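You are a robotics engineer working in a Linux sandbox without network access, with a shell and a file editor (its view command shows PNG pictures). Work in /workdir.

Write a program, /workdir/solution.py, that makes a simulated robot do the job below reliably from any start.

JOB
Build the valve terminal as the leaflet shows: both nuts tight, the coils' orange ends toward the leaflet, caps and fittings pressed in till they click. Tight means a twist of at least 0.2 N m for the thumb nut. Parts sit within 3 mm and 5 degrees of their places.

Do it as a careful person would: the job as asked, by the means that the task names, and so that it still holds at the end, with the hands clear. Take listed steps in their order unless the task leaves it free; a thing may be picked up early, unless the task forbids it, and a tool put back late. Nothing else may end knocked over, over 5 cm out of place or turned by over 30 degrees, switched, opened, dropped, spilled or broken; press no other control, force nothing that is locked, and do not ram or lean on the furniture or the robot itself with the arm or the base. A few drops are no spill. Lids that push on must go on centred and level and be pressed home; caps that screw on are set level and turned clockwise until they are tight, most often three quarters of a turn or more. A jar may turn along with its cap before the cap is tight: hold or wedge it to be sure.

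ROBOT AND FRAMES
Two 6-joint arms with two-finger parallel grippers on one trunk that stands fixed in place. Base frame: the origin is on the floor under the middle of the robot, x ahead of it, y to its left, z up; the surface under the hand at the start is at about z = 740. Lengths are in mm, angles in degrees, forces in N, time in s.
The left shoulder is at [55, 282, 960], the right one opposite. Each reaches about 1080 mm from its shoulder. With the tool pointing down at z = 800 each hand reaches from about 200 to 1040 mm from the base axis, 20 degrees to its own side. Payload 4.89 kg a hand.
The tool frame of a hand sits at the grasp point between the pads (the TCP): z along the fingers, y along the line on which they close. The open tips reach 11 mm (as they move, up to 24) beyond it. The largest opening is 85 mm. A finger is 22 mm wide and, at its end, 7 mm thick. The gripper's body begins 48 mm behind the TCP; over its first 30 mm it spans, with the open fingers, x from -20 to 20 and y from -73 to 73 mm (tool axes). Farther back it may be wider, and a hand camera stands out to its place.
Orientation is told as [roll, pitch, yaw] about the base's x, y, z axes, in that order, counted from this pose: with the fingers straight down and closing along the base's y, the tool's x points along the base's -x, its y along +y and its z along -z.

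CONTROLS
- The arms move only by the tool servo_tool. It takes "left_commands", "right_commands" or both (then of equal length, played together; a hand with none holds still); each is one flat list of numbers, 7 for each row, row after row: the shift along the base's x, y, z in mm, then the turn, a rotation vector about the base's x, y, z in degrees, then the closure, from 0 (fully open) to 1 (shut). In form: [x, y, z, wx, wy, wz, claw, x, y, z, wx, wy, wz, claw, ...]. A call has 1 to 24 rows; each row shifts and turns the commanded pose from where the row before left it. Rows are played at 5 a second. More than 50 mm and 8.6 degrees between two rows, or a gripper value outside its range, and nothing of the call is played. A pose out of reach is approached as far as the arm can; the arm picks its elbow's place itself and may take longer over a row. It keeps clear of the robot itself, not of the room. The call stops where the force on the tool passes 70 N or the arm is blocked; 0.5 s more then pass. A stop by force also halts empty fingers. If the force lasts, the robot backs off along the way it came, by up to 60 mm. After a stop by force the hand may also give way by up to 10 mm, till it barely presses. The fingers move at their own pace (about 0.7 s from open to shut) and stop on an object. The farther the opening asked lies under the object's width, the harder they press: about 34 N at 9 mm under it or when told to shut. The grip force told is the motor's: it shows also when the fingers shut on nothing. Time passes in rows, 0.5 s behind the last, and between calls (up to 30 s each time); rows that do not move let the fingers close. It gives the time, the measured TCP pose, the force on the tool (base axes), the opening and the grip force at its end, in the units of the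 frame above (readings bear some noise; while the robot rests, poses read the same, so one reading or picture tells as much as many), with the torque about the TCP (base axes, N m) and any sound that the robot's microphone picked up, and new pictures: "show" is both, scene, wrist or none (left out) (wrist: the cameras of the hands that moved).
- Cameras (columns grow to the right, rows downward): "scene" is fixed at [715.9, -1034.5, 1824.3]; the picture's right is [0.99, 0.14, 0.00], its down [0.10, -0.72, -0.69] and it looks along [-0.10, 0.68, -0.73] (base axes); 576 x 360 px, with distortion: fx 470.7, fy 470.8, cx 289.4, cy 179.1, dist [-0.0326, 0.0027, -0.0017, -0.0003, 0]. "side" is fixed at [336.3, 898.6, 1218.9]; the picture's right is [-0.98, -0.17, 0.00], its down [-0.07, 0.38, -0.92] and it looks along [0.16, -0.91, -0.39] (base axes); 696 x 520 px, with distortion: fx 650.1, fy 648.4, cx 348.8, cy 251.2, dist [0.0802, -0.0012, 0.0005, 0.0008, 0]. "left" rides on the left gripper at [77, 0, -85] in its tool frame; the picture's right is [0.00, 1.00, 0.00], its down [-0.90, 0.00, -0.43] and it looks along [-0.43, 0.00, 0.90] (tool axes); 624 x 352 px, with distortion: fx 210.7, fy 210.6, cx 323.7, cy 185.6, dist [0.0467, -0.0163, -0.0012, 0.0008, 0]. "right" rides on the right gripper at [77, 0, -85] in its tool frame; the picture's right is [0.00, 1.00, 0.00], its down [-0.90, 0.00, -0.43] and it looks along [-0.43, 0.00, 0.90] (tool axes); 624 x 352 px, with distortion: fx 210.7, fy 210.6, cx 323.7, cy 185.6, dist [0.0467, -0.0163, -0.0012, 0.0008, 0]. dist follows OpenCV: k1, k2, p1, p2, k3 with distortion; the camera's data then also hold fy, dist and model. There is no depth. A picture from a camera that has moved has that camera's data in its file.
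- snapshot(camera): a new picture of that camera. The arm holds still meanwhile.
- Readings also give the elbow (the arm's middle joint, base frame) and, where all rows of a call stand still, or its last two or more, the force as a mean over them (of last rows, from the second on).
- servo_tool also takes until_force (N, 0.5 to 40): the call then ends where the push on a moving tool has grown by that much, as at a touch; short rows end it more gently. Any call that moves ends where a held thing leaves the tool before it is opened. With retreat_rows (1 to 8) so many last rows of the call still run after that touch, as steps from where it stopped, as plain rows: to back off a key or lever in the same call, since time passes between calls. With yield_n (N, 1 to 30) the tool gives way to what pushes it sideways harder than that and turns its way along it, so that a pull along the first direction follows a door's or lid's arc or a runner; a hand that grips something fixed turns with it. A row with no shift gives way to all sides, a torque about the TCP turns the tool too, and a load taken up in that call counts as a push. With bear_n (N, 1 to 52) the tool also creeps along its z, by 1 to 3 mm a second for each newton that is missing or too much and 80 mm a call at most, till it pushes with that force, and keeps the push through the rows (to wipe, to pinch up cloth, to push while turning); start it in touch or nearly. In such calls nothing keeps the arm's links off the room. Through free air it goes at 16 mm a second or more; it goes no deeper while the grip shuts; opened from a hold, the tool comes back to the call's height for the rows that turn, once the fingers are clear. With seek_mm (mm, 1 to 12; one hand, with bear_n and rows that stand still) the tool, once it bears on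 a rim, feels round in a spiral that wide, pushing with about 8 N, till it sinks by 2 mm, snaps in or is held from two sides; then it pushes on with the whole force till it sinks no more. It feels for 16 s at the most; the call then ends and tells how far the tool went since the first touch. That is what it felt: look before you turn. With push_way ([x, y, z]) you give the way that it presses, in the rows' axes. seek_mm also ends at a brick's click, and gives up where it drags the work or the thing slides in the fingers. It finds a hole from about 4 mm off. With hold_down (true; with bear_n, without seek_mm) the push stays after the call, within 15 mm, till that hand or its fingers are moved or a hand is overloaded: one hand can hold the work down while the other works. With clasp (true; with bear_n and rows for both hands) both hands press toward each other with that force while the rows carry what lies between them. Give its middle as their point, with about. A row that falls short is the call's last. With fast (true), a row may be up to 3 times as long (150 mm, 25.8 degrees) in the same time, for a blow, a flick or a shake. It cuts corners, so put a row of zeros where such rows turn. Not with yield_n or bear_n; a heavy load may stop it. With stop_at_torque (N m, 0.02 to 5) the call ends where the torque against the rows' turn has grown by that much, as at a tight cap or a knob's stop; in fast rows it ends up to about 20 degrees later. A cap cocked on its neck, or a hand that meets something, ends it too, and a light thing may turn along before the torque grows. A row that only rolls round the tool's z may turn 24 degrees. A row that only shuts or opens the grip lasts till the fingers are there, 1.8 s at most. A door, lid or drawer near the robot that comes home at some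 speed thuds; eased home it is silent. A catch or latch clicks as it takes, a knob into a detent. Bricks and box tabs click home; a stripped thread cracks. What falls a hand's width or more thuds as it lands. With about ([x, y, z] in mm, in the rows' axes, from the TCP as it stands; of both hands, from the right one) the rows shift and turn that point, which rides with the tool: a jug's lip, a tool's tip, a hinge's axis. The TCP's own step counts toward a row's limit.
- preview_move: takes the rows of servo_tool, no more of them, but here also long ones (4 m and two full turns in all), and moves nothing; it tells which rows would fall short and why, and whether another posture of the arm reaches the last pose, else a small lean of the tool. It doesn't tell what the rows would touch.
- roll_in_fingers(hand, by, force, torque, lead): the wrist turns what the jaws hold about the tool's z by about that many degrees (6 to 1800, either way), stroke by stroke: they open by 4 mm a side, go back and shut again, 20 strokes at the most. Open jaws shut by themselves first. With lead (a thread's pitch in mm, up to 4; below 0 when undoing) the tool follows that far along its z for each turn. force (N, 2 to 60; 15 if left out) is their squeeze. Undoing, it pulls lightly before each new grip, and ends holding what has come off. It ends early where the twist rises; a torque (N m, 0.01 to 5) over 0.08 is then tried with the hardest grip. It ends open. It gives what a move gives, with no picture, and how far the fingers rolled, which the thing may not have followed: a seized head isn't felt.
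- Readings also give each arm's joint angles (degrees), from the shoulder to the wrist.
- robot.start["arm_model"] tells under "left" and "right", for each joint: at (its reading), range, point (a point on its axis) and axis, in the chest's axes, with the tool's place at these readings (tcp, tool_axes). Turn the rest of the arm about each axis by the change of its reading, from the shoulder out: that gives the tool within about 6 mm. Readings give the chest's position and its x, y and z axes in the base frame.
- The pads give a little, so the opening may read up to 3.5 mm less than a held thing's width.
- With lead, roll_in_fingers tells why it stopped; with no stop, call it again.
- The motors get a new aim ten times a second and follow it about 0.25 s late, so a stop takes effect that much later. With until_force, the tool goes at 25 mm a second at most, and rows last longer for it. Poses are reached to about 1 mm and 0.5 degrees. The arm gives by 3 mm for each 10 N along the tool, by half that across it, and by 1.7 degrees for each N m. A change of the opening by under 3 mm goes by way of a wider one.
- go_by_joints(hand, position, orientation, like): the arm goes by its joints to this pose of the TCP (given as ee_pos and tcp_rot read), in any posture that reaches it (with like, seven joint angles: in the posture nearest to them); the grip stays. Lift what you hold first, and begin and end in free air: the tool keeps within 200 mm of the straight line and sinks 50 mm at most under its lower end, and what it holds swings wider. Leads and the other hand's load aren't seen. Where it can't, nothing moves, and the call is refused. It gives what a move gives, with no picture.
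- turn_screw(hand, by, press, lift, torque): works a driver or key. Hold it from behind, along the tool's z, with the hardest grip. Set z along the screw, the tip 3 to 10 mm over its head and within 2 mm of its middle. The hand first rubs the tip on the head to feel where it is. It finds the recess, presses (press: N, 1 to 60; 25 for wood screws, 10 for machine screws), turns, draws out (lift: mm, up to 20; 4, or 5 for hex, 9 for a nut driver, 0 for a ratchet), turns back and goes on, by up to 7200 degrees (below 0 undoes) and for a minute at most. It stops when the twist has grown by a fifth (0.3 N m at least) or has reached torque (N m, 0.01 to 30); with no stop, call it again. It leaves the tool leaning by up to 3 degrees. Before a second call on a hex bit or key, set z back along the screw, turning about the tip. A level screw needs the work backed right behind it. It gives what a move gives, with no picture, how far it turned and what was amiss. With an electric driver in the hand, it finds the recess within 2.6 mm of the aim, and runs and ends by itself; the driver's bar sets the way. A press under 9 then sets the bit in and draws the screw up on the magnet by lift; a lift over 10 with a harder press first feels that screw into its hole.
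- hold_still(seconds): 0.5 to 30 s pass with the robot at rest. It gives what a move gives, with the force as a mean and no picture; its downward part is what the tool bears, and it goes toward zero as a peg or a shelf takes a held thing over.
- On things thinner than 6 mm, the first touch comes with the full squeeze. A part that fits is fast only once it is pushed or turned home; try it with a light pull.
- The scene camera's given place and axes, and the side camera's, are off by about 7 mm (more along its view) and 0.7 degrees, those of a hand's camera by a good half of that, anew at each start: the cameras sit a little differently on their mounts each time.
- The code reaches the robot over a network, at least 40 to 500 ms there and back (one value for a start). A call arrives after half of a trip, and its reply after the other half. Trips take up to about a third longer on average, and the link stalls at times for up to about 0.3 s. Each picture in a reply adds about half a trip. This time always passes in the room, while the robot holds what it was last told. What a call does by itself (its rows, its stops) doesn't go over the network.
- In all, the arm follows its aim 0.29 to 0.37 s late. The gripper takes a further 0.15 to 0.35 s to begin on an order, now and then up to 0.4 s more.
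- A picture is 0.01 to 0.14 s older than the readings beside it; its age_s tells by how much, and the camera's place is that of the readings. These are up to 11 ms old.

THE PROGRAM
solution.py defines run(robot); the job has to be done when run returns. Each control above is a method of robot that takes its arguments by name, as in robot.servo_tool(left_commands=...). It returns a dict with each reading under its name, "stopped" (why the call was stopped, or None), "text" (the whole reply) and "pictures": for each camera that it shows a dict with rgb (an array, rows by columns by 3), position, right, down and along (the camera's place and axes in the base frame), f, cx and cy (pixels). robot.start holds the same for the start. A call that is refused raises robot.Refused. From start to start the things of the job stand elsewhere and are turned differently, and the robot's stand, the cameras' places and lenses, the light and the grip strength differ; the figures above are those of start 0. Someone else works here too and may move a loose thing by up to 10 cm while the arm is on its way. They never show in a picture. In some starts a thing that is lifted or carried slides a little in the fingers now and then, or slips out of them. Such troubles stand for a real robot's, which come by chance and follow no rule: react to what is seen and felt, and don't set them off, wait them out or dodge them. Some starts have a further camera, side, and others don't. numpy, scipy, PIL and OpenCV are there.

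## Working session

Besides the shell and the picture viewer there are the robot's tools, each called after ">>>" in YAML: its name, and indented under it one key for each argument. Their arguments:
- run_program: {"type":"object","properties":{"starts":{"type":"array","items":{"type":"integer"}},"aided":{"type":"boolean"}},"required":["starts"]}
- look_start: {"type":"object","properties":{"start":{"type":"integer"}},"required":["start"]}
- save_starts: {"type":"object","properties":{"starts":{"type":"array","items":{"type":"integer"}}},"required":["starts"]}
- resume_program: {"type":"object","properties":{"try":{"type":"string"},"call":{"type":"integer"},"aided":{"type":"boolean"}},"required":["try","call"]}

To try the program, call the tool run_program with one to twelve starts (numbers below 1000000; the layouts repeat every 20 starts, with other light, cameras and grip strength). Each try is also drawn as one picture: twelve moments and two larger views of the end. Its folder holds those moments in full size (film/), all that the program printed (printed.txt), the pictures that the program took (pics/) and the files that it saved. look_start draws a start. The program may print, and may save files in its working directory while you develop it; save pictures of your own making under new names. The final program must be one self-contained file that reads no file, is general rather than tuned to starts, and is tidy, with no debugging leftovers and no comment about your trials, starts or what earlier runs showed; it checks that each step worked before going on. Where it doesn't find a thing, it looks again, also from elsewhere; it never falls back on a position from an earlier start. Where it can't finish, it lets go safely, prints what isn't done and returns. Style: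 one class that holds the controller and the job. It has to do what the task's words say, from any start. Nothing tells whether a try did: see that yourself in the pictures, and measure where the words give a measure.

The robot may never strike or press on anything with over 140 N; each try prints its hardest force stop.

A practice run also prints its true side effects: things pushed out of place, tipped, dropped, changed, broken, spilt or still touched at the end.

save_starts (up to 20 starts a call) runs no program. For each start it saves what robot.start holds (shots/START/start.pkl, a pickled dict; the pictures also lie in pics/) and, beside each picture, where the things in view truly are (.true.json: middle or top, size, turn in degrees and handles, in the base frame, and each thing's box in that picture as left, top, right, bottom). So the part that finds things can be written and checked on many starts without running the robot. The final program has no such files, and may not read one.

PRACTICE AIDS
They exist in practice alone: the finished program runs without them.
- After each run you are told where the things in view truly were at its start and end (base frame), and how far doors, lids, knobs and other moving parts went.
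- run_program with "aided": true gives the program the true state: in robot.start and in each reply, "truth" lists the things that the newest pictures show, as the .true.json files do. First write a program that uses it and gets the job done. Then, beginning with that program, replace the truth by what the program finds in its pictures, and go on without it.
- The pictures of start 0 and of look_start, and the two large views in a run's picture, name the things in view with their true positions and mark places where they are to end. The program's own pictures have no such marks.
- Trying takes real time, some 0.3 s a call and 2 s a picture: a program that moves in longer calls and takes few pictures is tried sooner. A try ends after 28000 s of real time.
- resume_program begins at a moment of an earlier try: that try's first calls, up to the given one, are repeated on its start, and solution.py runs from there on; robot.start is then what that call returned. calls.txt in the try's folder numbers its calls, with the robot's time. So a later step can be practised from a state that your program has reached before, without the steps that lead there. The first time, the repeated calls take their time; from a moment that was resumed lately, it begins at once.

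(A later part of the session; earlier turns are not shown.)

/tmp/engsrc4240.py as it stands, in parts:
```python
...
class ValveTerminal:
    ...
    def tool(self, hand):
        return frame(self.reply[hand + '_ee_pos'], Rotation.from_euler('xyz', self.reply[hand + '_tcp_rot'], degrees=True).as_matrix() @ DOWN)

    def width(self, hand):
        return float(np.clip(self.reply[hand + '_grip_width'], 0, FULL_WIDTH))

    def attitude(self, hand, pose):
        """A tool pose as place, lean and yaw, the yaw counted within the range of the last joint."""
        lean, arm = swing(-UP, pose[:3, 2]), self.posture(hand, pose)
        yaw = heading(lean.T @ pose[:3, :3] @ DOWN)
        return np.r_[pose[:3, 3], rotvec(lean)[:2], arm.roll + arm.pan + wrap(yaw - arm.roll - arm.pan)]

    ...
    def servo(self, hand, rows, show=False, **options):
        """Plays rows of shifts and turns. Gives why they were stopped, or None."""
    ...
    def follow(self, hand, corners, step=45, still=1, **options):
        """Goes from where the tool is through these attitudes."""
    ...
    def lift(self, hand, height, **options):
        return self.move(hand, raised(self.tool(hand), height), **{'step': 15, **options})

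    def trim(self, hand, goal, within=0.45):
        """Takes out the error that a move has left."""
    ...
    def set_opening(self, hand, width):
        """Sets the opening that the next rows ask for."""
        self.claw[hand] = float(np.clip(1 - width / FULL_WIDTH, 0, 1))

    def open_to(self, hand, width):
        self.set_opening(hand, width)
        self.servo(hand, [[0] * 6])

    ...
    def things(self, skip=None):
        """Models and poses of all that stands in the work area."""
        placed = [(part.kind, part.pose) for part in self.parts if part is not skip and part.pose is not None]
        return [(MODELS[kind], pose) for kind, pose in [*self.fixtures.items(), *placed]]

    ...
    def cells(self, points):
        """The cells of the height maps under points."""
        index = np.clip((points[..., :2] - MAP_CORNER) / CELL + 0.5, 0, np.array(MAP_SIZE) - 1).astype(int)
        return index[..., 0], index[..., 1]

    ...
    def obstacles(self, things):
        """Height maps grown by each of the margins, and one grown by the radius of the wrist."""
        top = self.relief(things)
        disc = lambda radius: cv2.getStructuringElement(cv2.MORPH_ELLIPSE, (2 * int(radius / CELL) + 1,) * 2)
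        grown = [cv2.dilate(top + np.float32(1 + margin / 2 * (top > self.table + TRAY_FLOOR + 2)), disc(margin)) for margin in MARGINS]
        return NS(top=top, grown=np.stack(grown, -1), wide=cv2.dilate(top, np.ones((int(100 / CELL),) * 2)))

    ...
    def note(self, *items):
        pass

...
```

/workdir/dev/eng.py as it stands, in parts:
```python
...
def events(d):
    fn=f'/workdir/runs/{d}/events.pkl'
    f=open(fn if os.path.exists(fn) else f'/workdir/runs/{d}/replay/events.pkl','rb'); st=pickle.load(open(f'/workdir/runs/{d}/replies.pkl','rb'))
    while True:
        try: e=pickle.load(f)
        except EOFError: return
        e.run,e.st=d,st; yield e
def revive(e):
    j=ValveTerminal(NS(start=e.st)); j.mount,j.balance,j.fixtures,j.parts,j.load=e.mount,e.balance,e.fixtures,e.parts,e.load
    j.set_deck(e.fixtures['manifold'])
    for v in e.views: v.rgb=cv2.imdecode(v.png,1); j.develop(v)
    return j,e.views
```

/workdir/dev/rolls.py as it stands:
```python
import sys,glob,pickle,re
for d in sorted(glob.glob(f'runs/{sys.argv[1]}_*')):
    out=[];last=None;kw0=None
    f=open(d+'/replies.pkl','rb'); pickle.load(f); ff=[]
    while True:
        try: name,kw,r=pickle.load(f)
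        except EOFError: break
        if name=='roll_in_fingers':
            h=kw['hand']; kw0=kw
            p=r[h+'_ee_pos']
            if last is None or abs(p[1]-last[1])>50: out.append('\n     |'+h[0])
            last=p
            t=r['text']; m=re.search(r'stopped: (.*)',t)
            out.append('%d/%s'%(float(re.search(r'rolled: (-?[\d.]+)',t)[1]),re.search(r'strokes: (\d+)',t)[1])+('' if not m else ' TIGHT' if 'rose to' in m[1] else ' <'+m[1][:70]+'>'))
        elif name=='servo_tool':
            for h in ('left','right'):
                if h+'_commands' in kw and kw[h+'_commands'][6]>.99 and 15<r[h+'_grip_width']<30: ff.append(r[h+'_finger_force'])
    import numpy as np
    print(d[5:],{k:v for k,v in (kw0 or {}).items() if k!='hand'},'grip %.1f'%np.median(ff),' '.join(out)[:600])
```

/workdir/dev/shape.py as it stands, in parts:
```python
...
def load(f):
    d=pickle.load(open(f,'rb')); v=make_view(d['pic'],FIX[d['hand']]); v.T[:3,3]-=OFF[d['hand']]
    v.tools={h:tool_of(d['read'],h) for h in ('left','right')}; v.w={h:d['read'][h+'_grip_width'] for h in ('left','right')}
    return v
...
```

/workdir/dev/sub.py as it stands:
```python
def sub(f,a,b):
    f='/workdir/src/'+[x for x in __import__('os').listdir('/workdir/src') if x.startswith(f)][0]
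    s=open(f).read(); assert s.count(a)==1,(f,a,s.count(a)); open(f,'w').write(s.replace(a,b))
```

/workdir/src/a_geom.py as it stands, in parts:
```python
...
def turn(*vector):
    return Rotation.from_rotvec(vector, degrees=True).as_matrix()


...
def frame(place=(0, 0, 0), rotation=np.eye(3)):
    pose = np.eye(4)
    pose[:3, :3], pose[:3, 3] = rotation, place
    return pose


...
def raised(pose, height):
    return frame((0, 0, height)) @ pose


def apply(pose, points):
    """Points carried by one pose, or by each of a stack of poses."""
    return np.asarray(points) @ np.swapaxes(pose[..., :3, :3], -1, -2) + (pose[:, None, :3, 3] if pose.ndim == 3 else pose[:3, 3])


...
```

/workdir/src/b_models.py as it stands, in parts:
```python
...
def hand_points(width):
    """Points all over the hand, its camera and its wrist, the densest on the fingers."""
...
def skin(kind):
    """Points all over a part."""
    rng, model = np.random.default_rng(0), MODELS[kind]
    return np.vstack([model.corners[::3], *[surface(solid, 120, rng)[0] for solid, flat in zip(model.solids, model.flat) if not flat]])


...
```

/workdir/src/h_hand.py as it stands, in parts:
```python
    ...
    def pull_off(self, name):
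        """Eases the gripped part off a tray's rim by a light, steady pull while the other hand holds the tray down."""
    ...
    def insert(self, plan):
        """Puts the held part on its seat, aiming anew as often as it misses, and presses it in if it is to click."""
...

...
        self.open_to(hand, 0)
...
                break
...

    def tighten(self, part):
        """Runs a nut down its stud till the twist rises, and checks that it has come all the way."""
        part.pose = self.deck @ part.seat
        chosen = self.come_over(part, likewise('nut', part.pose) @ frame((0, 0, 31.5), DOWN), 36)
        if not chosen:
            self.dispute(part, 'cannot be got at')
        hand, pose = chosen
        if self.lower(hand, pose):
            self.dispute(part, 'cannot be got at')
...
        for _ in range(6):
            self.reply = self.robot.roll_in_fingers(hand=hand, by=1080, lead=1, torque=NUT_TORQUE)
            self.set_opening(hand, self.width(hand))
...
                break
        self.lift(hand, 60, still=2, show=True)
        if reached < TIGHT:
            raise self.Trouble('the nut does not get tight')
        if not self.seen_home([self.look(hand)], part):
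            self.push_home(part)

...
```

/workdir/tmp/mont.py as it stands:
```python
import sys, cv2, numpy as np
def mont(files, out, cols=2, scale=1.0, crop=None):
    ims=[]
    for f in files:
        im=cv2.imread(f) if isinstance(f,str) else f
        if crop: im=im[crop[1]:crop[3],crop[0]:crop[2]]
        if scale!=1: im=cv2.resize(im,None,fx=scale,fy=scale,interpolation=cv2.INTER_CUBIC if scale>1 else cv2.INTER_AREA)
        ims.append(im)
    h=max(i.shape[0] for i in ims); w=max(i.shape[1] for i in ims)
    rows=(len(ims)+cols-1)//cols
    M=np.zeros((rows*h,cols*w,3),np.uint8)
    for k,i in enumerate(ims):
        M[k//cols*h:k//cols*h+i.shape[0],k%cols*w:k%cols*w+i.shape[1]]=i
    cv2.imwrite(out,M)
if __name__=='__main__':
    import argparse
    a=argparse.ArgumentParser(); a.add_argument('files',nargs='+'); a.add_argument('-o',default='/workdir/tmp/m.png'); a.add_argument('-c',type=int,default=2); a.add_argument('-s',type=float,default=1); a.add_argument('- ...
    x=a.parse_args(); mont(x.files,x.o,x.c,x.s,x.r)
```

>>> resume_program:
  try: "019_start24"
  call: 158
  aided: true

```text
start 24: the program ran to its end; ended at 661 s after 52 calls; force stops 0; side effects: vt nut0 is still touched; picture: runs/020_start24/film.png
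truly, at the start (base frame, mm): blue solenoid valve middle [444.0, -83.0, 772.0], turned -16.0 degrees; solenoid coil middle [411.0, -343.0, 753.0], turned 33.0 degrees; white solenoid valve middle [602.0, 306.0, 772.0], turned 180.0 degrees; solenoid coil middle [851.0, -470.0, 753.0], turned -94.0 degrees; white solenoid valve middle [838.0, 257.0, 772.0], turned 72.0 degrees; solenoid coil middle [353.0, -488.0, 753.0], turned 177.0 degrees; blue solenoid valve middle [421.0, 60.0, 772.0], turned -163.0 degrees; solenoid coil middle [397.0, -251.0, 753.0], turned 115.0 degrees; clamp bar middle [613.0, -244.0, 745.0], turned -91.0 degrees; red coil cap middle [816.0, 76.0, 747.0], turned -111.0 degrees; red coil cap middle [732.0, -168.0, 751.0], turned -51.0 degrees; red coil cap middle [716.0, -64.0, 751.0], turned 24.0 degrees; red coil cap middle [677.0, -212.0, 747.0], turned 162.0 degrees; thumb nut middle [718.0, -258.0, 751.0], turned 84.0 degrees; thumb nut middle [740.0, -121.0, 751.0], turned -27.0 degrees; exhaust silencer middle [793.0, -421.0, 765.0], turned -61.0 degrees
truly, at the end (base frame, mm): blue solenoid valve middle [543.0, -85.0, 796.0], turned -90.0 degrees; solenoid coil middle [411.0, -343.0, 753.0], turned 33.0 degrees; white solenoid valve middle [542.0, -135.0, 796.0], turned -90.0 degrees; solenoid coil middle [851.0, -470.0, 753.0], turned -94.0 degrees; white solenoid valve middle [543.0, -185.0, 796.0], turned -90.0 degrees; solenoid coil middle [353.0, -488.0, 753.0], turned 177.0 degrees; blue solenoid valve middle [542.0, -235.0, 796.0], turned -90.0 degrees; solenoid coil middle [397.0, -251.0, 753.0], turned 115.0 degrees; clamp bar middle [536.0, -159.0, 797.0], turned -90.0 degrees; red coil cap middle [816.0, 76.0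, 747.0], turned -111.0 degrees; red coil cap middle [732.0, -168.0, 751.0], turned -51.0 degrees; red coil cap middle [716.0, -64.0, 751.0], turned 24.0 degrees; red coil cap middle [677.0, -212.0, 747.0], turned 162.0 degrees; thumb nut middle [536.0, -44.0, 810.0], turned 97.0 degrees; thumb nut middle [740.0, -121.0, 751.0], turned -27.0 degrees; exhaust silencer middle [793.0, -421.0, 765.0], turned -61.0 degrees
[535.5, -43.7, 832.2] 99.8 F [-0.9, 1.0, 0.4] T 0.0 w 26.3 20.9 
[535.6, -43.8, 832.1] 60.0 F [4.0, -1.0, -3.0] T -0.01 w 26.3 21.3 
[535.7, -43.9, 831.9] 19.9 F [1.0, -0.1, -5.0] T 0.02 w 26.3 21.1 
[535.7, -44.0, 831.8] -19.9 F [-1.4, 0.1, -4.0] T 0.04 w 26.3 20.7 
[535.6, -44.1, 831.7] -59.9 F [-0.2, -0.1, -1.8] T 0.05 w 26.3 21.0 
[535.4, -44.0, 831.7] -99.8 F [-0.4, -0.1, -1.6] T 0.08 w 26.3 20.6 
[535.5, -44.2, 831.4] 99.8 F [1.4, 0.9, 0.4] T 0.02 w 26.8 20.4 
[535.2, -44.9, 831.7] 60.0 F [-3.7, 0.2, -1.1] T 0.11 w 26.0 20.5 
[535.0, -44.1, 832.5] 20.2 F [-2.9, 3.3, 0.0] T 0.23 w 26.8 20.7 
[535.4, -44.1, 833.0] -20.0 F [-0.1, 5.0, 0.9] T 0.13 w 26.8 20.8 
[535.7, -44.3, 832.3] 99.6 F [-3.8, -0.7, 0.7] T -0.02 w 26.9 20.4 
[535.7, -44.9, 832.2] 91.9 F [-3.2, -0.3, 0.4] T 0.04 w 26.3 21.0 
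[535.5, -44.9, 832.2] 84.2 F [-1.2, 0.4, 1.1] T 0.29 w 26.3 20.8 
[535.3, -44.8, 832.1] 76.5 F [0.2, -0.4, 0.2] T 0.18 w 26.9 20.8 
[535.2, -44.7, 832.1] 68.0 F [0.4, 0.8, 0.1] T 0.12 w 26.9 20.6 
[534.9, -44.7, 832.1] 59.9 F [-0.4, 0.4, 0.2] T 0.02 w 26.1 21.3 
[534.8, -44.6, 832.1] 52.4 F [0.0, -0.5, 1.3] T 0.28 w 26.1 21.1 
[534.8, -44.4, 832.1] 44.1 F [-3.2, 1.6, 0.0] T 0.18 w 26.9 20.8 
[534.6, -44.4, 832.1] 35.8 F [-2.7, 1.0, 0.6] T 0.11 w 26.9 20.8 
[534.6, -44.3, 832.3] 27.7 F [-2.6, 3.2, 0.1] T 0.05 w 26.6 21.1 
[534.6, -44.2, 832.3] 20.1 F [-1.2, 2.5, -0.1] T 0.26 w 26.6 21.5 
[534.8, -44.2, 832.5] 12.0 F [-2.7, 4.4, -0.6] T 0.19 w 27.2 21.0 
[535.2, -44.1, 832.5] 4.2 F [-2.2, 4.1, 0.3] T 0.1 w 27.2 20.5 
[535.7, -43.9, 832.7] 99.8 F [-0.3, -0.6, 0.6] T -0.01 w 26.7 21.1 
[535.4, -44.1, 832.7] 82.6 F [-0.9, 0.2, 0.3] T -0.13 w 26.2 20.5 stopped in row 8 (right hand): the torque grew by the amount asked; the commanded pose is now the measured one
[535.5, -43.7, 832.7] 47.4 F [0.4, 0.5, -0.8] T 0.19 w 26.7 20.7 
[535.2, -43.9, 832.6] 11.4 F [-0.3, 0.3, 0.1] T 0.16 w 26.7 20.5 
[535.5, -44.0, 832.6] -24.7 F [0.4, 0.2, 0.1] T 0.14 w 26.8 20.6
```

```bash
cd /workdir
cat > /tmp/e.py <<'E'
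import sys; sys.path.insert(0,'dev')
from sub import sub
s=open('src/h_hand.py').read()
a=s.index("        reached = 0\n"); b=s.index("        self.lift(hand, 60, still=2, show=True)\n        if reached")
s=s[:a]+'''        self.trim(hand, pose, 0.7)
        for _ in range(6):
            self.reply = self.robot.roll_in_fingers(hand=hand, by=1080, lead=1, torque=NUT_TORQUE)
            self.set_opening(hand, self.width(hand))
            reached = NUT_TORQUE if 'rose to the torque' in self.reply['text'] else self.feel_twist(hand, pose)
            self.note('twist', reached)
            if reached >= 1.2 * TIGHT:
                break
'''+s[b:]
open('src/h_hand.py','w').write(s)
sub('h_','''    def tighten(self, part):
''','''    def feel_twist(self, hand, pose):
        """Turns a nut on in small steps with the hardest grip, by more than one of its flats. Gives the greatest twist that it bore."""
        self.trim(hand, pose, 0.7)
        self.open_to(hand, 0)
        greatest = 0
        for _ in range(11):
            self.servo(hand, [[0, 0, 0, 0, 0, -3.5]])
            greatest = max(greatest, self.reply[hand + '_torque'][2])
            if greatest >= NUT_TORQUE:
                break
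        self.open_to(hand, 38)
        self.trim(hand, pose, 0.7)
        return greatest

    def tighten(self, part):
''')
sub('a_','import re\n','')
E
python3 /tmp/e.py; sed -n 361,392p runs/019_start25/log.txt | cut -c1-230; echo ...; sed -n 488,521p runs/019_start25/log.txt | cut -c1-200
```

```text
[273 1403] plan cap ('right', 10.9, array([719.,  10., 769.]), array([  3.,  15., -11.]), array([-8., 13., 30.]), 26)
    #274 1030s r servo 9 {'show': 'wrist'} [718.4, 9.6, 833.8] [0.1, 15.3, -11.5] F [0.3, -0.3, 0.2] w 25.6 
    #275 1034s r servo 13 {'until_force': 5} [719.2, 9.9, 785.6] [0.1, 15.3, -11.5] F [-0.3, 0.1, 0.3] w 25.6 
    #276 1036s r servo 5 {'until_force': 5} [719.5, 10.1, 768.8] [-0.1, 14.8, -11.5] F [0.2, -1.2, 0.1] w 25.6 
    #277 1037s r servo 1  [719.5, 10.1, 768.9] [-0.1, 14.8, -11.5] F [-0.1, -0.3, 0.5] w 18.7 
[277 1409] gripped cap 18.7 19.2
    #278 1039s r servo 5 {'until_force': 20} [719.4, 10.1, 788.4] [-0.1, 14.8, -11.5] F [-0.7, 0.5, 0.2] w 18.7 
    #279 1044s r servo 21 {'show': 'wrist'} [685.5, -127.9, 865.0] [0.1, 14.8, 30.1] F [0.5, -1.0, 0.5] w 18.7 ['heard: pop']
[279 1415] in hand cap 0.4 0.4 [-1.  0. -0.] -0.0
    #280 1046s r servo 2  [684.5, -129.5, 861.9] [0.1, 14.7, 30.1] F [0.5, 0.4, 0.2] w 18.7 
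    #281 1047s r servo 2  [683.6, -128.9, 859.8] [-0.1, 15.2, 30.0] F [0.5, 0.7, 0.4] w 18.7 
    #282 1048s r servo 2  [683.6, -128.9, 859.9] [-0.1, 15.2, 30.0] F [0.2, 1.0, -0.1] w 18.7 
    #283 1050s r servo 2  [684.5, -129.6, 860.8] [-0.1, 15.2, 30.0] F [-0.3, 1.1, -0.2] w 18.7 
    #284 1052s r servo 7 {'until_force': 4} [684.0, -129.8, 847.5] [0.1, 14.9, 30.1] F [0.9, 0.1, 1.1] w 18.6 ['heard: snap', "stopped in row 7 (right hand): the force on the tool changed by as much as was asked; the commanded pos
[284 1421] lowered cap 0.3 heard: snap
    #285 1053s r servo 1  [684.0, -129.8, 847.5] [0.1, 14.8, 30.0] F [-0.1, -0.1, 0.4] w 25.7 
    #286 1055s r servo 3  [683.9, -129.9, 867.6] [0.1, 14.8, 30.0] F [-0.1, 0.6, -0.4] w 25.7 
    #287 1057s r servo 5 {'show': 'wrist'} [683.9, -130.0, 907.7] [0.1, 14.8, 30.0] F [0.2, 0.2, -0.3] w 25.7 
[287 1424] inspect cap [ 0.58  2.19 -0.05]
    #288 1059s r servo 5  [673.8, -134.7, 878.5] [0.1, 0.1, 15.0] F [0.0, -0.4, 0.0] w 0.2 
    #289 1062s r servo 11 {'until_force': 4} [673.5, -134.8, 855.7] [0.1, 0.1, 15.1] F [-0.4, 1.3, 0.1] w 0.2 ["stopped in row 11 (right hand): the force on the tool changed by as much as was asked; the commanded pose now lies on 
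    #290 1063s r servo 4 {'bear_n': 30, 'push_way': [0, 0, -1]} [673.5, -134.7, 855.2] [0.1, -0.2, 15.1] F [-4.9, -1.2, 29.3] w 0.2 
[290 1429] pushed cap -0.9 
    #291 1065s r servo 4  [672.6, -135.7, 871.7] [0.1, -0.2, 15.1] F [-0.1, -0.3, -0.3] w 0.2 
[291 1436] plan silencer ('right', 1.9, array([ 585., -202.,  797.]), array([-0.,  0.,  4.]), array([-0., -0., 30.]), 31)
    #292 1071s r servo 7 {'show': 'wrist'} [585.9, -201.4, 861.6] [-0.4, 0.0, 3.6] F [-0.7, 0.2, 0.8] w 30.9 
[292 1439] confirm silencer 0.63 0.68 [0.6 0.7 0. ]
    #293 1074s r servo 11 {'until_force': 5} [585.3, -200.1, 818.6] [0.3, 0.3, 4.1] F [0.1, 0.3, -0.2] w 30.9 
    #294 1076s r servo 2  [585.8, -200.6, 819.2] [0.0, -0.1, 4.1] F [0.1, -0.2, -0.9] w 30.9 
    #295 1078s r servo 6 {'until_force': 5} [584.9, -200.9, 797.7] [0.0, -0.2, 4.1] F [0.5, -0.6, -0.1] w 30.9 
    #296 1079s r servo 1  [585.0, -200.9, 797.7] [0.0, -0.2, 4.1] F [0.2, 0.6, -0.6] w 14.8 
[296 1443] gripped silencer 14.8 15.5
...
    #366 1249s r servo 12 {'show': 'wrist'} [666.9, 59.7, 890.8] [0.1, -0.1, 0.1] F [0.2, 0.0, 0.3] w 0.0 
    #367 1253s r servo 15 {'show': 'wrist'} [645.8, 39.7, 888.3] [0.1, 0.2, -99.9] F [-1.1, 0.1, 0.2] w 0.0 
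    #368 1257s r servo 15 {'show': 'wrist'} [667.4, -60.1, 890.7] [0.0, 0.1, -0.2] F [0.1, 0.3, -0.3] w 0.0 
    #369 1261s r servo 15 {'show': 'wrist'} [644.1, -78.8, 889.0] [-0.2, 0.0, -99.9] F [0.1, 0.1, 0.7] w 0.0 
    #370 1265s r servo 15 {'show': 'wrist'} [667.2, -181.0, 889.4] [0.1, -0.4, -0.4] F [0.0, 0.3, 0.6] w 0.0 
    #371 1270s r servo 15 {'show': 'wrist'} [646.2, -199.1, 890.1] [0.1, 0.4, -99.6] F [-1.2, 0.1, -0.4] w 0.0 
[371 1591] inspect blue valve [ 0.13 -0.07  0.53]
[371 1591] inspect white valve [0.44 0.29 0.25]
[371 1592] inspect white valve [0.42 0.07 0.29]
[371 1592] inspect blue valve [0.26 0.46 0.08]
[371 1592] inspect bar [ 0.74 -0.63  0.06]
[371 1592] inspect nut [0.76 0.32 1.62]
[371 1592] inspect nut [ 0.63  0.67 -0.9 ]
[371 1593] inspect coil [ 0.66  0.21 -4.01]
    #372 1275s r servo 15  [672.5, 15.4, 849.1] [0.1, -0.2, -0.3] F [0.5, -0.1, 0.3] w 40.3 
    #373 1276s r servo 2  [673.7, 15.3, 850.3] [-0.2, 0.0, 0.0] F [-0.9, 0.5, -0.5] w 40.3 
    #374 1278s r servo 6 {'until_force': 5} [674.1, 14.1, 827.9] [-0.2, 0.0, 0.0] F [0.4, -0.7, -0.2] w 40.3 
    #375 1280s r servo 2  [674.5, 14.6, 828.0] [0.2, -0.2, 0.0] F [-0.1, -0.4, -1.0] w 40.3 
    #376 1281s r servo 2  [673.8, 15.3, 828.0] [-0.2, 0.0, 0.0] F [0.2, 0.7, -0.1] w 40.3 
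    #377 1282s r servo 2  [673.9, 15.3, 828.0] [-0.2, 0.0, 0.0] F [0.0, 0.5, 0.8] w 40.3 
    #378 1283s r servo 2  [674.8, 14.7, 827.9] [0.5, 0.2, 0.0] F [0.2, 0.4, -0.2] w 40.3 
    #379 1285s r servo 1  [674.7, 14.7, 827.9] [0.5, 0.2, 0.0] F [0.2, 0.4, 0.0] w 24.1 
    #380 1286s r servo 1  [674.7, 14.7, 827.9] [0.5, 0.2, 0.0] F [-0.6, 0.0, 0.5] w 33.9 
    #381 1288s r servo 4  [674.2, 14.8, 867.7] [0.5, 0.2, 0.0] F [-0.5, 0.1, -1.4] w 33.9 
[381 1601] inspect coil [ 0.65 -0.01  0.04]
[381 1601] inspect coil [ 0.7   0.22 -0.47]
[381 1602] inspect coil [ 0.64  0.4  -0.49]
[381 1602] inspect cap [ 0.   -0.97  0.66]
    #382 1291s r servo 6  [673.6, 14.8, 878.1] [-0.1, 0.0, 29.9] F [-0.2, 0.7, 1.0] w 0.1 
    #383 1294s r servo 11 {'until_force': 4} [673.5, 14.7, 852.3] [-0.1, 0.0, 29.9] F [-0.8, -0.2, -0.2] w 0.1 
[383 1605] pushed cap -3.8 
    #384 1295s r servo 4  [673.7, 14.7, 882.2] [-0.1, 0.0, 29.9] F [-1.0, 0.1, -0.5] w 0.1 
[384 1606] PRINT Trouble: the cap is not on its seat.
    #385 1297s r servo 4  [673.9, 14.8, 922.3] [-0.1, 0.0, 29.9] F [1.2, 0.1, -0.7] w 0.1 
```

```bash
cd /workdir; grep -l "pop" runs/01[239]*/log.txt; grep -h -o "heard: [a-z, ]*" runs/019*/log.txt | sort | uniq -c; cat > /tmp/t.py <<'E'
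exec(open('dev/eng.py').read())
f=open('runs/019_start25/replies.pkl','rb'); pickle.load(f); R=[]
for i in range(285): R.append(pickle.load(f))
name,kw,r=R[278]; rows=np.array(kw['right_commands']).reshape(-1,7)
for e in events('019_start25'):
    if e.n==279: j,V=revive(e); break
j.reply=R[277][2]; T=j.tool('right'); pts=hand_points(19)
caps=[p for p in j.parts if p.kind=='cap' and p.seated]; c=KDTree(np.vstack([apply(p.pose,skin('cap')) for p in caps]))
for row in rows:
    d,i=c.query(apply(T,pts)); print(T[:3,3].round(),row[:6].round(1),'clear %.1f'%d.min(),pts[d.argmin()].round(),c.data[i[d.argmin()]].round())
    T=frame(T[:3,3]+row[:3],turn(*row[3:6])@T[:3,:3])
E
python3 /tmp/t.py
```

```text
runs/019_start25/log.txt
      1 heard: pop
    176 heard: snap
[719.  10. 788.] [ 0.   0.  25.6  0.   0.   0. ] clear 20.9 [ 14. -42. -25.] [683. -33. 818.]
[719.  10. 814.] [ 0.   0.  25.6  0.   0.   0. ] clear 20.6 [ 14. -42. -17.] [682. -33. 829.]
[719.  10. 840.] [ 0.   0.  25.6  0.   0.   0. ] clear 19.6 [ 11. -10.  24.] [683.  11. 819.]
[719.  10. 865.] [-1.7 -6.9 10.   0.  -0.2  2.1] clear 24.5 [ 11. -10.  24.] [681.  11. 832.]
[718.   3. 875.] [-1.7 -6.9  3.8  0.  -0.2  2.1] clear 31.3 [11. 10. 24.] [681.  19. 832.]
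[716.  -4. 879.] [-1.7 -6.9  0.1  0.  -0.1  2.1] clear 32.9 [11. 10. 24.] [681.  11. 832.]
[714. -11. 879.] [-1.7 -6.9  0.  -0.  -0.1  2.1] clear 30.8 [ 11. -17.  24.] [681. -31. 832.]
[713. -18. 879.] [-1.7 -6.9  0.  -0.  -0.1  2.1] clear 29.4 [ 11. -17.  24.] [682. -36. 832.]
[711. -25. 879.] [-1.7 -6.9  0.  -0.  -0.1  2.1] clear 28.9 [ 11. -13.  24.] [682. -36. 832.]
[709. -32. 879.] [ -4.6 -18.5  -0.   -0.   -0.1   5.5] clear 28.9 [ 11. -10.  24.] [682. -36. 832.]
[704. -50. 879.] [ -4.6 -18.5  -0.   -0.1   0.    5.5] clear 26.5 [ 7. 17. 24.] [682. -36. 832.]
[700. -69. 879.] [ -4.6 -18.5  -0.   -0.1   0.2   5.5] clear 26.7 [  7. -13.  24.] [682. -86. 832.]
[695. -87. 879.] [-1.7 -6.9 -0.  -0.   0.1  2.1] clear 24.4 [ 0. 10. 24.] [681. -81. 832.]
[694. -94. 879.] [-1.7 -6.9 -0.  -0.   0.1  2.1] clear 23.3 [-4. 17. 24.] [681. -81. 832.]
[ 692. -101.  879.] [-1.7 -6.9 -0.  -0.   0.1  2.1] clear 22.3 [-7. 17. 24.] [682. -86. 832.]
[ 690. -108.  879.] [-1.7 -6.9 -0.  -0.   0.1  2.1] clear 22.1 [-11.  17.  24.] [682. -86. 832.]
[ 688. -115.  879.] [-1.7 -6.9 -0.  -0.   0.2  2.1] clear 22.6 [-11.  17.  24.] [678. -92. 832.]
[ 687. -122.  879.] [-1.7 -6.9 -0.1 -0.   0.2  2.1] clear 24.8 [-11.  17.  24.] [678. -92. 832.]
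[ 685. -129.  879.] [  0.   0. -14.   0.   0.   0.] clear 28.6 [-11.  17.  24.] [678. -92. 832.]
[ 685. -129.  865.] [0. 0. 0. 0. 0. 0.] clear 19.5 [-11.  22.  17.] [676. -93. 831.]
[ 685. -129.  865.] [0. 0. 0. 0. 0. 0.] clear 19.5 [-11.  22.  17.] [676. -93. 831.]
```

```bash
cd /workdir; cat > /tmp/t.py <<'E'
exec(open('dev/eng.py').read())
f=open('runs/019_start25/replies.pkl','rb'); pickle.load(f); ims=[]
for i in range(1,480):
    name,kw,r=pickle.load(f)
    if i in (241,242,274,279,287,366,367) and r.get('pictures'):
        print(i,[(t['centre'],t['yaw'],t['tilt']) for t in r['truth'] if 'cap' in t['name']])
        if i in (274,279,287,367): ims.append(cv2.resize(cv2.imdecode(list(r['pictures'].values())[0]['rgb'],1)[:,:,::-1],None,fx=1.5,fy=1.5))
cv2.imwrite('tmp/a.png',np.vstack([np.hstack(ims[:2]),np.hstack(ims[2:4])]))
E
python3 /tmp/t.py; sed -n 305,319p runs/019_start25/log.txt | cut -c1-200
```

```text
274 [([707.0, 13.0, 747.0], -164.0, 0), ([674.0, -85.0, 825.0], 169.0, 0), ([674.0, 15.0, 825.0], 164.0, 0), ([674.0, -35.0, 825.0], -89.0, 0)]
279 [([675.0, -134.0, 843.0], -121.0, 5), ([674.0, -85.0, 825.0], 169.0, 0), ([653.0, 20.0, 801.0], -82.0, 90), ([674.0, -35.0, 825.0], -89.0, 0)]
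287 [([674.0, -135.0, 825.0], -121.0, 0), ([674.0, -85.0, 825.0], 169.0, 0), ([653.0, 20.0, 801.0], -82.0, 90), ([674.0, -35.0, 825.0], -89.0, 0)]
366 [([674.0, -135.0, 825.0], -121.0, 0), ([674.0, -85.0, 825.0], 169.0, 0), ([653.0, 20.0, 801.0], -82.0, 90), ([674.0, -35.0, 825.0], -89.0, 0)]
367 [([674.0, -135.0, 825.0], -121.0, 0), ([674.0, -85.0, 825.0], 169.0, 0), ([653.0, 20.0, 801.0], -82.0, 90), ([674.0, -35.0, 825.0], -89.0, 0)]
    #233 938s r servo 14 {'show': 'wrist'} [675.0, 15.0, 865.7] [-0.1, 0.3, -45.3] F [0.2, 0.6, 0.0] w 18.8 
[233 1325] in hand cap 0.72 0.72 [-0.1  0.1 -0. ] 0.0
    #234 940s r servo 2  [673.1, 14.7, 861.4] [-0.1, -0.3, -45.3] F [0.0, -0.2, -0.2] w 18.8 
    #235 941s r servo 2  [674.8, 15.0, 860.4] [-0.2, 0.3, -44.7] F [-0.8, 0.6, -0.6] w 18.8 
    #236 942s r servo 2  [674.1, 13.9, 860.6] [0.4, -0.1, -45.3] F [0.1, -0.2, -0.7] w 18.8 
    #237 943s r servo 2  [673.3, 14.9, 860.4] [-0.1, -0.2, -44.7] F [0.3, -0.3, 0.2] w 18.8 
    #238 944s r servo 1  [673.4, 14.9, 860.5] [-0.1, -0.2, -44.8] F [0.0, 0.3, 0.4] w 18.8 
    #239 945s r servo 2  [674.2, 15.0, 860.6] [-0.1, -0.2, -44.8] F [0.2, 0.0, -0.3] w 18.8 
    #240 948s r servo 7 {'until_force': 4} [674.1, 14.8, 847.2] [-0.1, 0.2, -45.3] F [0.3, 0.2, 0.7] w 18.8 ['heard: snap', "stopped in row 7 (right hand): the force on the tool changed by as much as 
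[240 1332] lowered cap -0.2 heard: snap
    #241 949s r servo 1  [674.5, 14.6, 847.3] [-0.1, 0.2, -45.3] F [0.3, 0.2, -0.3] w 25.7 
    #242 951s r servo 3  [674.9, 15.0, 867.1] [-0.1, 0.2, -45.3] F [-0.5, 0.4, -1.1] w 25.7 
    #243 952s r servo 5 {'show': 'wrist'} [674.5, 14.9, 906.6] [0.0, 0.1, -45.3] F [0.0, -0.1, 0.4] w 25.7 
[243 1335] inspect cap [0.64 0.16 0.33]
[243 1347] plan cap ('right', 4.4, array([ 809., -195.,  773.]), array([0., 0., 4.]), array([-0., -0., 15.]), 32)
```

View /workdir/tmp/a.png

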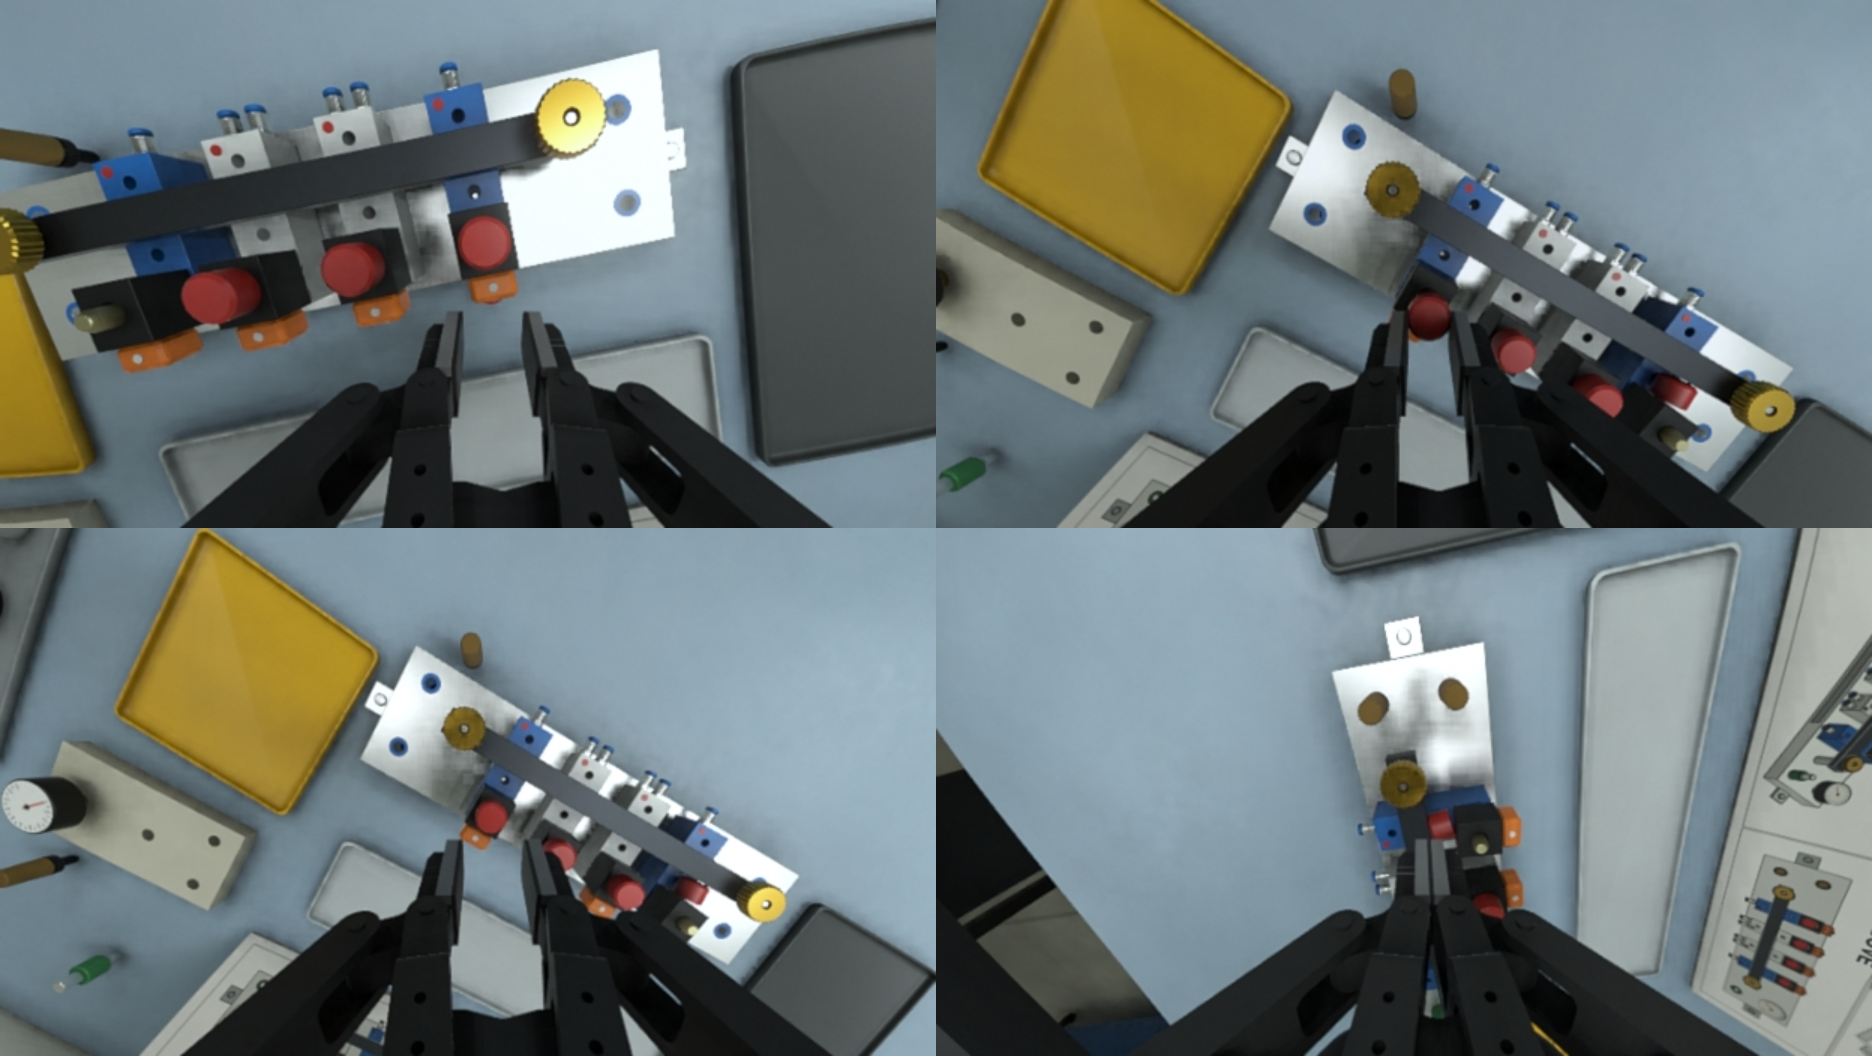

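```bash
cd /workdir; cat > /tmp/e.py <<'E'
import sys; sys.path.insert(0,'dev')
from sub import sub
sub('h_','''            if (not stuck_on or self.pull_off(stuck_on)) and not self.lift(hand, 20, step=5, still=0, until_force=20):
''','''            if (not stuck_on or self.pull_off(stuck_on)) and not self.ease_out():
''')
sub('h_','''    def rim_under(self, kind, pose):
''','''    def ease_out(self):
        """Lifts the gripped part, with a step aside from whatever stands close by or overhangs it. Gives why that was stopped, or None."""
        load, grown = self.load, self.obstacles(self.things()).grown[..., :3]
        tool = self.tool(load.hand)
        points = apply(raised(tool, 16), np.vstack([hand_points(round(load.width)), apply(load.grip, skin(load.part.kind))]))
        shifts = [turn(0, 0, bearing)[:, 0] * distance for distance in (0, 3, 6, 9) for bearing in range(0, 360, 30)]
        shift = max(shifts, key=lambda shift: (points[:, 2:] > grown[self.cells(points + shift)]).all(0).sum())
        self.note('ease', shift.round(1))
        corners = [self.attitude(load.hand, frame(offset) @ tool) for offset in (6 * UP, shift + 14 * UP, shift + 22 * UP)]
        return self.follow(load.hand, corners, step=5, still=0, until_force=20)

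    def rim_under(self, kind, pose):
''')
E
python3 /tmp/e.py; awk '/plan nut/{n++} n>=2' runs/019_start11/log.txt | grep -v "show': 'wrist'} .* w 0\.[0-9] $" | head -75 | cut -c1-210
```

```text
[134 1102] plan nut ('right', 5.1, array([861., -37., 776.]), array([14., -5., 70.]), array([  4., -14.,  15.]), 38)
    #135 632s l servo 18  [430.9, 560.8, 996.7] [-0.1, 0.1, -0.2] F [-0.1, -1.3, 0.0] w 39.6 
    #136 636s r servo 19 {'show': 'wrist'} [860.8, -36.3, 841.2] [0.0, -15.2, 70.3] F [-0.2, 0.5, -0.4] w 37.9 
[136 1112] confirm nut 0.78 0.64 [ 0.2 -0.1 -0. ]
    #137 640s r servo 13 {'until_force': 5} [861.2, -36.5, 790.1] [-0.1, -14.7, 70.8] F [-0.5, 0.3, 0.5] w 37.9 
    #138 642s r servo 4 {'until_force': 5} [861.0, -37.2, 777.3] [-0.1, -15.2, 70.8] F [0.5, 0.7, -0.6] w 37.9 
    #139 643s r servo 1  [861.1, -37.1, 777.4] [0.3, -15.2, 70.6] F [0.7, -0.7, -0.2] w 26.9 
[139 1117] gripped nut 26.9 25.2
[139 1119] hold long tray left [828.  57. 775. -33. -12. -45.]
    #140 649s l servo 17  [825.5, 58.2, 816.9] [-17.1, -31.1, -40.2] F [-0.4, -0.6, -0.3] w 0.0 
    #141 652s l servo 15 {'until_force': 4} [830.3, 54.8, 770.2] [-17.0, -31.1, -40.2] F [0.3, 0.8, 1.3] w 0.0 ["stopped in row 14 (left hand): the force on the tool changed by as much as was asked; the command
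    #142 654s l servo 4 {'bear_n': 35, 'push_way': [0, 0, -1], 'hold_down': True} [830.1, 54.8, 769.5] [-17.2, -31.9, -40.2] F [-9.1, 1.3, 33.9] w 0.0 
    #143 656s r servo 4  [861.1, -36.8, 777.3] [0.1, -15.2, 70.7] F [3.7, 0.3, -3.6] w 26.9 
[143 1137] pull 3.6 0.0
    #144 657s r servo 4  [861.1, -36.8, 777.4] [0.1, -15.2, 70.7] F [5.0, 0.5, -5.7] w 26.9 
    #145 673s r hold_ 0 {'seconds': 15} [861.1, -37.1, 777.7] [0.1, -15.2, 70.7] F [5.3, 1.3, -6.0] w 26.9 
[145 1154] pull 6.0 0.40000000000009095
    #146 674s r servo 4  [861.1, -37.1, 777.7] [0.1, -15.2, 70.7] F [5.1, 1.5, -6.7] w 26.9 
    #147 690s r hold_ 0 {'seconds': 15} [861.1, -37.0, 778.4] [0.0, -15.2, 70.7] F [4.6, 0.2, -5.4] w 26.9 
[147 1167] pull 5.4 1.1000000000000227
    #148 692s r servo 4  [861.1, -37.0, 778.5] [0.1, -15.1, 70.8] F [5.8, 1.3, -8.8] w 26.9 
    #149 708s r hold_ 0 {'seconds': 15} [860.8, -37.1, 778.9] [0.0, -15.1, 70.8] F [5.1, 0.9, -7.0] w 26.9 
[149 1179] pull 7.0 1.6000000000000227
    #150 709s r servo 4  [860.6, -37.2, 779.3] [0.0, -15.1, 70.8] F [4.8, 1.1, -10.9] w 26.9 
    #151 725s r hold_ 0 {'seconds': 15} [860.4, -37.2, 780.2] [0.0, -15.1, 70.9] F [3.4, 0.2, -10.4] w 26.9 
[151 1191] pull 10.4 2.900000000000091
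    #152 726s r servo 4  [861.4, -37.7, 781.4] [0.2, -15.2, 70.7] F [0.2, -0.9, -1.1] w 26.7 ['stops so far: 1, the hardest at 70 N', 'stopped in row 1 (left hand): the force on the tool passed its limit at 70 
[152 1192] pull 1.1 4.100000000000023
    #153 727s r servo 4  [861.6, -37.6, 781.4] [0.2, -15.1, 70.7] F [-0.2, -1.3, 0.7] w 26.7 ['stops so far: 1, the hardest at 70 N']
[153 1193] pull -0.7 4.100000000000023
    #154 729s r servo 4  [861.2, -38.0, 782.8] [0.3, -15.1, 70.7] F [-0.1, -0.7, -3.9] w 26.7 ['stops so far: 1, the hardest at 70 N']
[154 1195] pull 3.9 5.5
    #155 730s r servo 4  [861.2, -37.8, 784.4] [0.4, -15.1, 70.7] F [-0.2, -0.5, -4.0] w 26.7 ['stops so far: 1, the hardest at 70 N']
[155 1196] pull 4.0 7.100000000000023
    #156 733s r servo 4  [860.9, -37.5, 788.7] [0.2, -15.2, 70.8] F [0.5, -0.3, -0.4] w 0.1 ['stops so far: 1, the hardest at 70 N', 'stopped in row 4 (right hand): the held thing left the tool; the commanded p
    #157 735s l servo 6  [831.5, 55.7, 830.0] [-17.1, -32.1, -40.4] F [0.1, 0.0, -0.2] w 0.0 ['stops so far: 1, the hardest at 70 N']
    #158 739s l servo 17  [429.6, 562.0, 1001.1] [-0.2, 0.1, -0.1] F [0.8, 0.3, 0.4] w 0.0 ['stops so far: 1, the hardest at 70 N']
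[158 1200] PRINT Trouble: the nut slipped out of the fingers.
    #159 741s r servo 4  [861.0, -38.0, 828.3] [0.2, -15.2, 70.7] F [-0.9, -0.7, -0.1] w 0.1 ['stops so far: 1, the hardest at 70 N']
    #160 745s r servo 17 {'show': 'wrist'} [854.2, -38.9, 889.5] [0.2, -0.2, -0.1] F [-0.5, 0.3, 0.1] w 0.1 ['stops so far: 1, the hardest at 70 N']
    #161 749s r servo 14 {'show': 'wrist'} [847.6, -33.9, 888.0] [0.1, 0.0, 60.0] F [-0.7, -0.7, 0.1] w 0.1 ['stops so far: 1, the hardest at 70 N']
    #162 754s r servo 22 {'show': 'wrist'} [858.4, -42.3, 888.6] [-0.3, 0.3, -59.7] F [-0.2, 0.3, -0.4] w 0.1 ['stops so far: 1, the hardest at 70 N']
    #163 758s r servo 13 {'show': 'wrist'} [703.9, -10.3, 876.7] [-0.1, 21.9, -0.2] F [-0.1, 0.3, -0.3] w 0.1 ['stops so far: 1, the hardest at 70 N']
    #164 762s r servo 13 {'show': 'wrist'} [682.8, -20.3, 882.9] [-14.9, 2.5, -80.4] F [0.2, 1.0, -0.9] w 0.1 ['stops so far: 1, the hardest at 70 N']
    #165 765s r servo 10 {'show': 'wrist'} [641.2, -19.0, 888.2] [0.1, 0.2, -124.8] F [-0.4, 0.3, 0.2] w 0.1 ['stops so far: 1, the hardest at 70 N']
    #166 771s r servo 24  [612.1, -2.4, 883.2] [-11.8, -10.8, 48.1] F [-1.1, -0.5, -0.2] w 0.1 ['stops so far: 1, the hardest at 70 N']
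    #167 773s r servo 8 {'show': 'wrist'} [604.4, 2.1, 882.0] [-19.8, -0.2, 89.9] F [0.4, 0.1, -0.7] w 0.1 ['stops so far: 1, the hardest at 70 N']
    #168 778s r servo 16 {'show': 'wrist'} [785.8, -128.6, 914.1] [0.1, 0.1, -0.1] F [-0.5, 0.8, 0.0] w 0.1 ['stops so far: 1, the hardest at 70 N']
    #169 780s r servo 9 {'show': 'wrist'} [929.6, -297.5, 931.4] [-0.2, -12.1, 0.1] F [-1.6, 0.1, 0.7] w 0.1 ['stops so far: 1, the hardest at 70 N']
    #170 782s r servo 5 {'show': 'wrist'} [930.0, -424.2, 931.9] [0.0, -12.1, 0.1] F [-0.2, 0.7, 0.7] w 0.1 ['stops so far: 1, the hardest at 70 N']
    #171 785s r servo 7 {'show': 'wrist'} [734.7, -398.9, 913.2] [-0.2, 0.0, 0.2] F [-1.0, -1.0, 0.3] w 0.1 ['stops so far: 1, the hardest at 70 N']
    #172 788s r servo 7 {'show': 'wrist'} [549.0, -380.1, 914.7] [0.2, 0.2, -0.4] F [-0.1, -0.4, 0.0] w 0.1 ['stops so far: 1, the hardest at 70 N']
    #173 790s r servo 8 {'show': 'wrist'} [550.4, -132.0, 913.2] [0.0, -0.2, 0.1] F [0.7, -0.1, 0.3] w 0.1 ['stops so far: 1, the hardest at 70 N']
    #174 794s r servo 12  [432.3, -562.7, 999.7] [0.2, 0.1, 0.1] F [0.4, 0.7, -0.2] w 0.1 ['stops so far: 1, the hardest at 70 N']
    #175 798s l servo 17 {'show': 'wrist'} [703.8, -13.3, 873.6] [0.4, 21.5, 0.4] F [-0.4, -0.3, 0.2] w 0.0 ['stops so far: 1, the hardest at 70 N']
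    #176 802s l servo 13 {'show': 'wrist'} [682.6, 0.7, 884.0] [14.7, 3.1, 80.3] F [0.2, -0.3, -0.1] w 0.0 ['stops so far: 1, the hardest at 70 N']
    #177 805s l servo 10 {'show': 'wrist'} [641.2, -0.5, 887.3] [0.0, -0.3, 125.1] F [0.5, -1.0, -0.4] w 0.0 ['stops so far: 1, the hardest at 70 N']
    #178 811s l servo 24  [613.5, -17.3, 882.8] [11.9, -10.5, -48.3] F [-0.1, 0.7, 0.1] w 0.0 ['stops so far: 1, the hardest at 70 N']
    #179 813s l servo 8 {'show': 'wrist'} [605.8, -21.7, 881.3] [20.1, 0.1, -90.3] F [-0.8, 0.1, 0.0] w 0.0 ['stops so far: 1, the hardest at 70 N']
    #180 818s l servo 16 {'show': 'wrist'} [784.5, 109.3, 914.7] [-0.1, 0.3, 0.1] F [-1.1, 0.4, 0.4] w 0.0 ['stops so far: 1, the hardest at 70 N']
    #181 820s l servo 9 {'show': 'wrist'} [928.9, 278.5, 928.3] [-0.1, -12.1, -0.1] F [-1.1, -0.2, -0.3] w 0.0 ['stops so far: 1, the hardest at 70 N']
    #182 822s l servo 5 {'show': 'wrist'} [932.4, 401.0, 934.3] [-0.1, -12.2, -0.1] F [-0.3, -0.4, -0.4] w 0.0 ['stops so far: 1, the hardest at 70 N']
    #183 825s l servo 7 {'show': 'wrist'} [735.6, 380.4, 912.5] [0.3, 0.0, 0.4] F [-0.1, 0.9, 0.2] w 0.0 ['stops so far: 1, the hardest at 70 N']
    #184 828s l servo 7 {'show': 'wrist'} [548.9, 360.9, 915.6] [-0.1, 0.0, -0.1] F [0.2, -0.2, 0.5] w 0.0 ['stops so far: 1, the hardest at 70 N']
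    #185 830s l servo 8 {'show': 'wrist'} [548.7, 112.9, 913.3] [0.1, 0.1, -0.1] F [-0.3, -0.3, 0.2] w 0.0 ['stops so far: 1, the hardest at 70 N']
    #186 863s l servo 12  [429.5, 560.0, 998.5] [0.1, 0.0, -0.1] F [0.2, 0.2, 0.3] w 0.0 ['stops so far: 1, the hardest at 70 N']
    #187 868s r servo 19 {'show': 'wrist'} [851.2, -38.8, 887.3] [-0.1, -0.1, 0.1] F [-0.5, 0.9, 0.1] w 0.1 ['stops so far: 1, the hardest at 70 N']
    #188 871s r servo 10 {'show': 'wrist'} [849.1, -31.5, 889.1] [-0.1, -0.1, 59.7] F [-0.6, -0.7, 0.4] w 0.1 ['stops so far: 1, the hardest at 70 N']
    #189 877s r servo 21 {'show': 'wrist'} [856.6, -42.2, 890.0] [0.2, 0.0, -59.9] F [-0.3, -0.1, 0.4] w 0.1 ['stops so far: 1, the hardest at 70 N']
[189 1354] survey [647.74  -9.98 763.59] nut 0.67(862,-29,746 t2) coi 0.78 coi 0.70 coi 0.63 coi 0.59 cap 0.77 cap 0.71 cap 0.70 cap 0.60 sil 0.73 sil 0.67 gau 0.68 gre 0.73
[189 1356] plan nut ('right', 4.9, array([860., -30., 779.]), array([  0., -14.,  -7.]), array([  4., -14.,  15.]), 38)
    #190 910s r servo 11 {'show': 'wrist'} [860.8, -28.8, 843.5] [1.5, -13.5, -7.4] F [-0.9, -0.4, 0.4] w 38.2 ['stops so far: 1, the hardest at 70 N']
[190 1369] confirm nut 0.65 0.56 [0.3 0.3 0. ]
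    #191 913s r servo 13 {'until_force': 5} [858.8, -30.7, 793.2] [1.9, -13.9, -7.6] F [0.4, 0.9, 1.1] w 38.2 ['stops so far: 1, the hardest at 70 N']
    #192 915s r servo 2  [860.1, -30.0, 794.1] [1.9, -14.0, -7.6] F [0.2, -0.2, -0.5] w 38.2 ['stops so far: 1, the hardest at 70 N']
```

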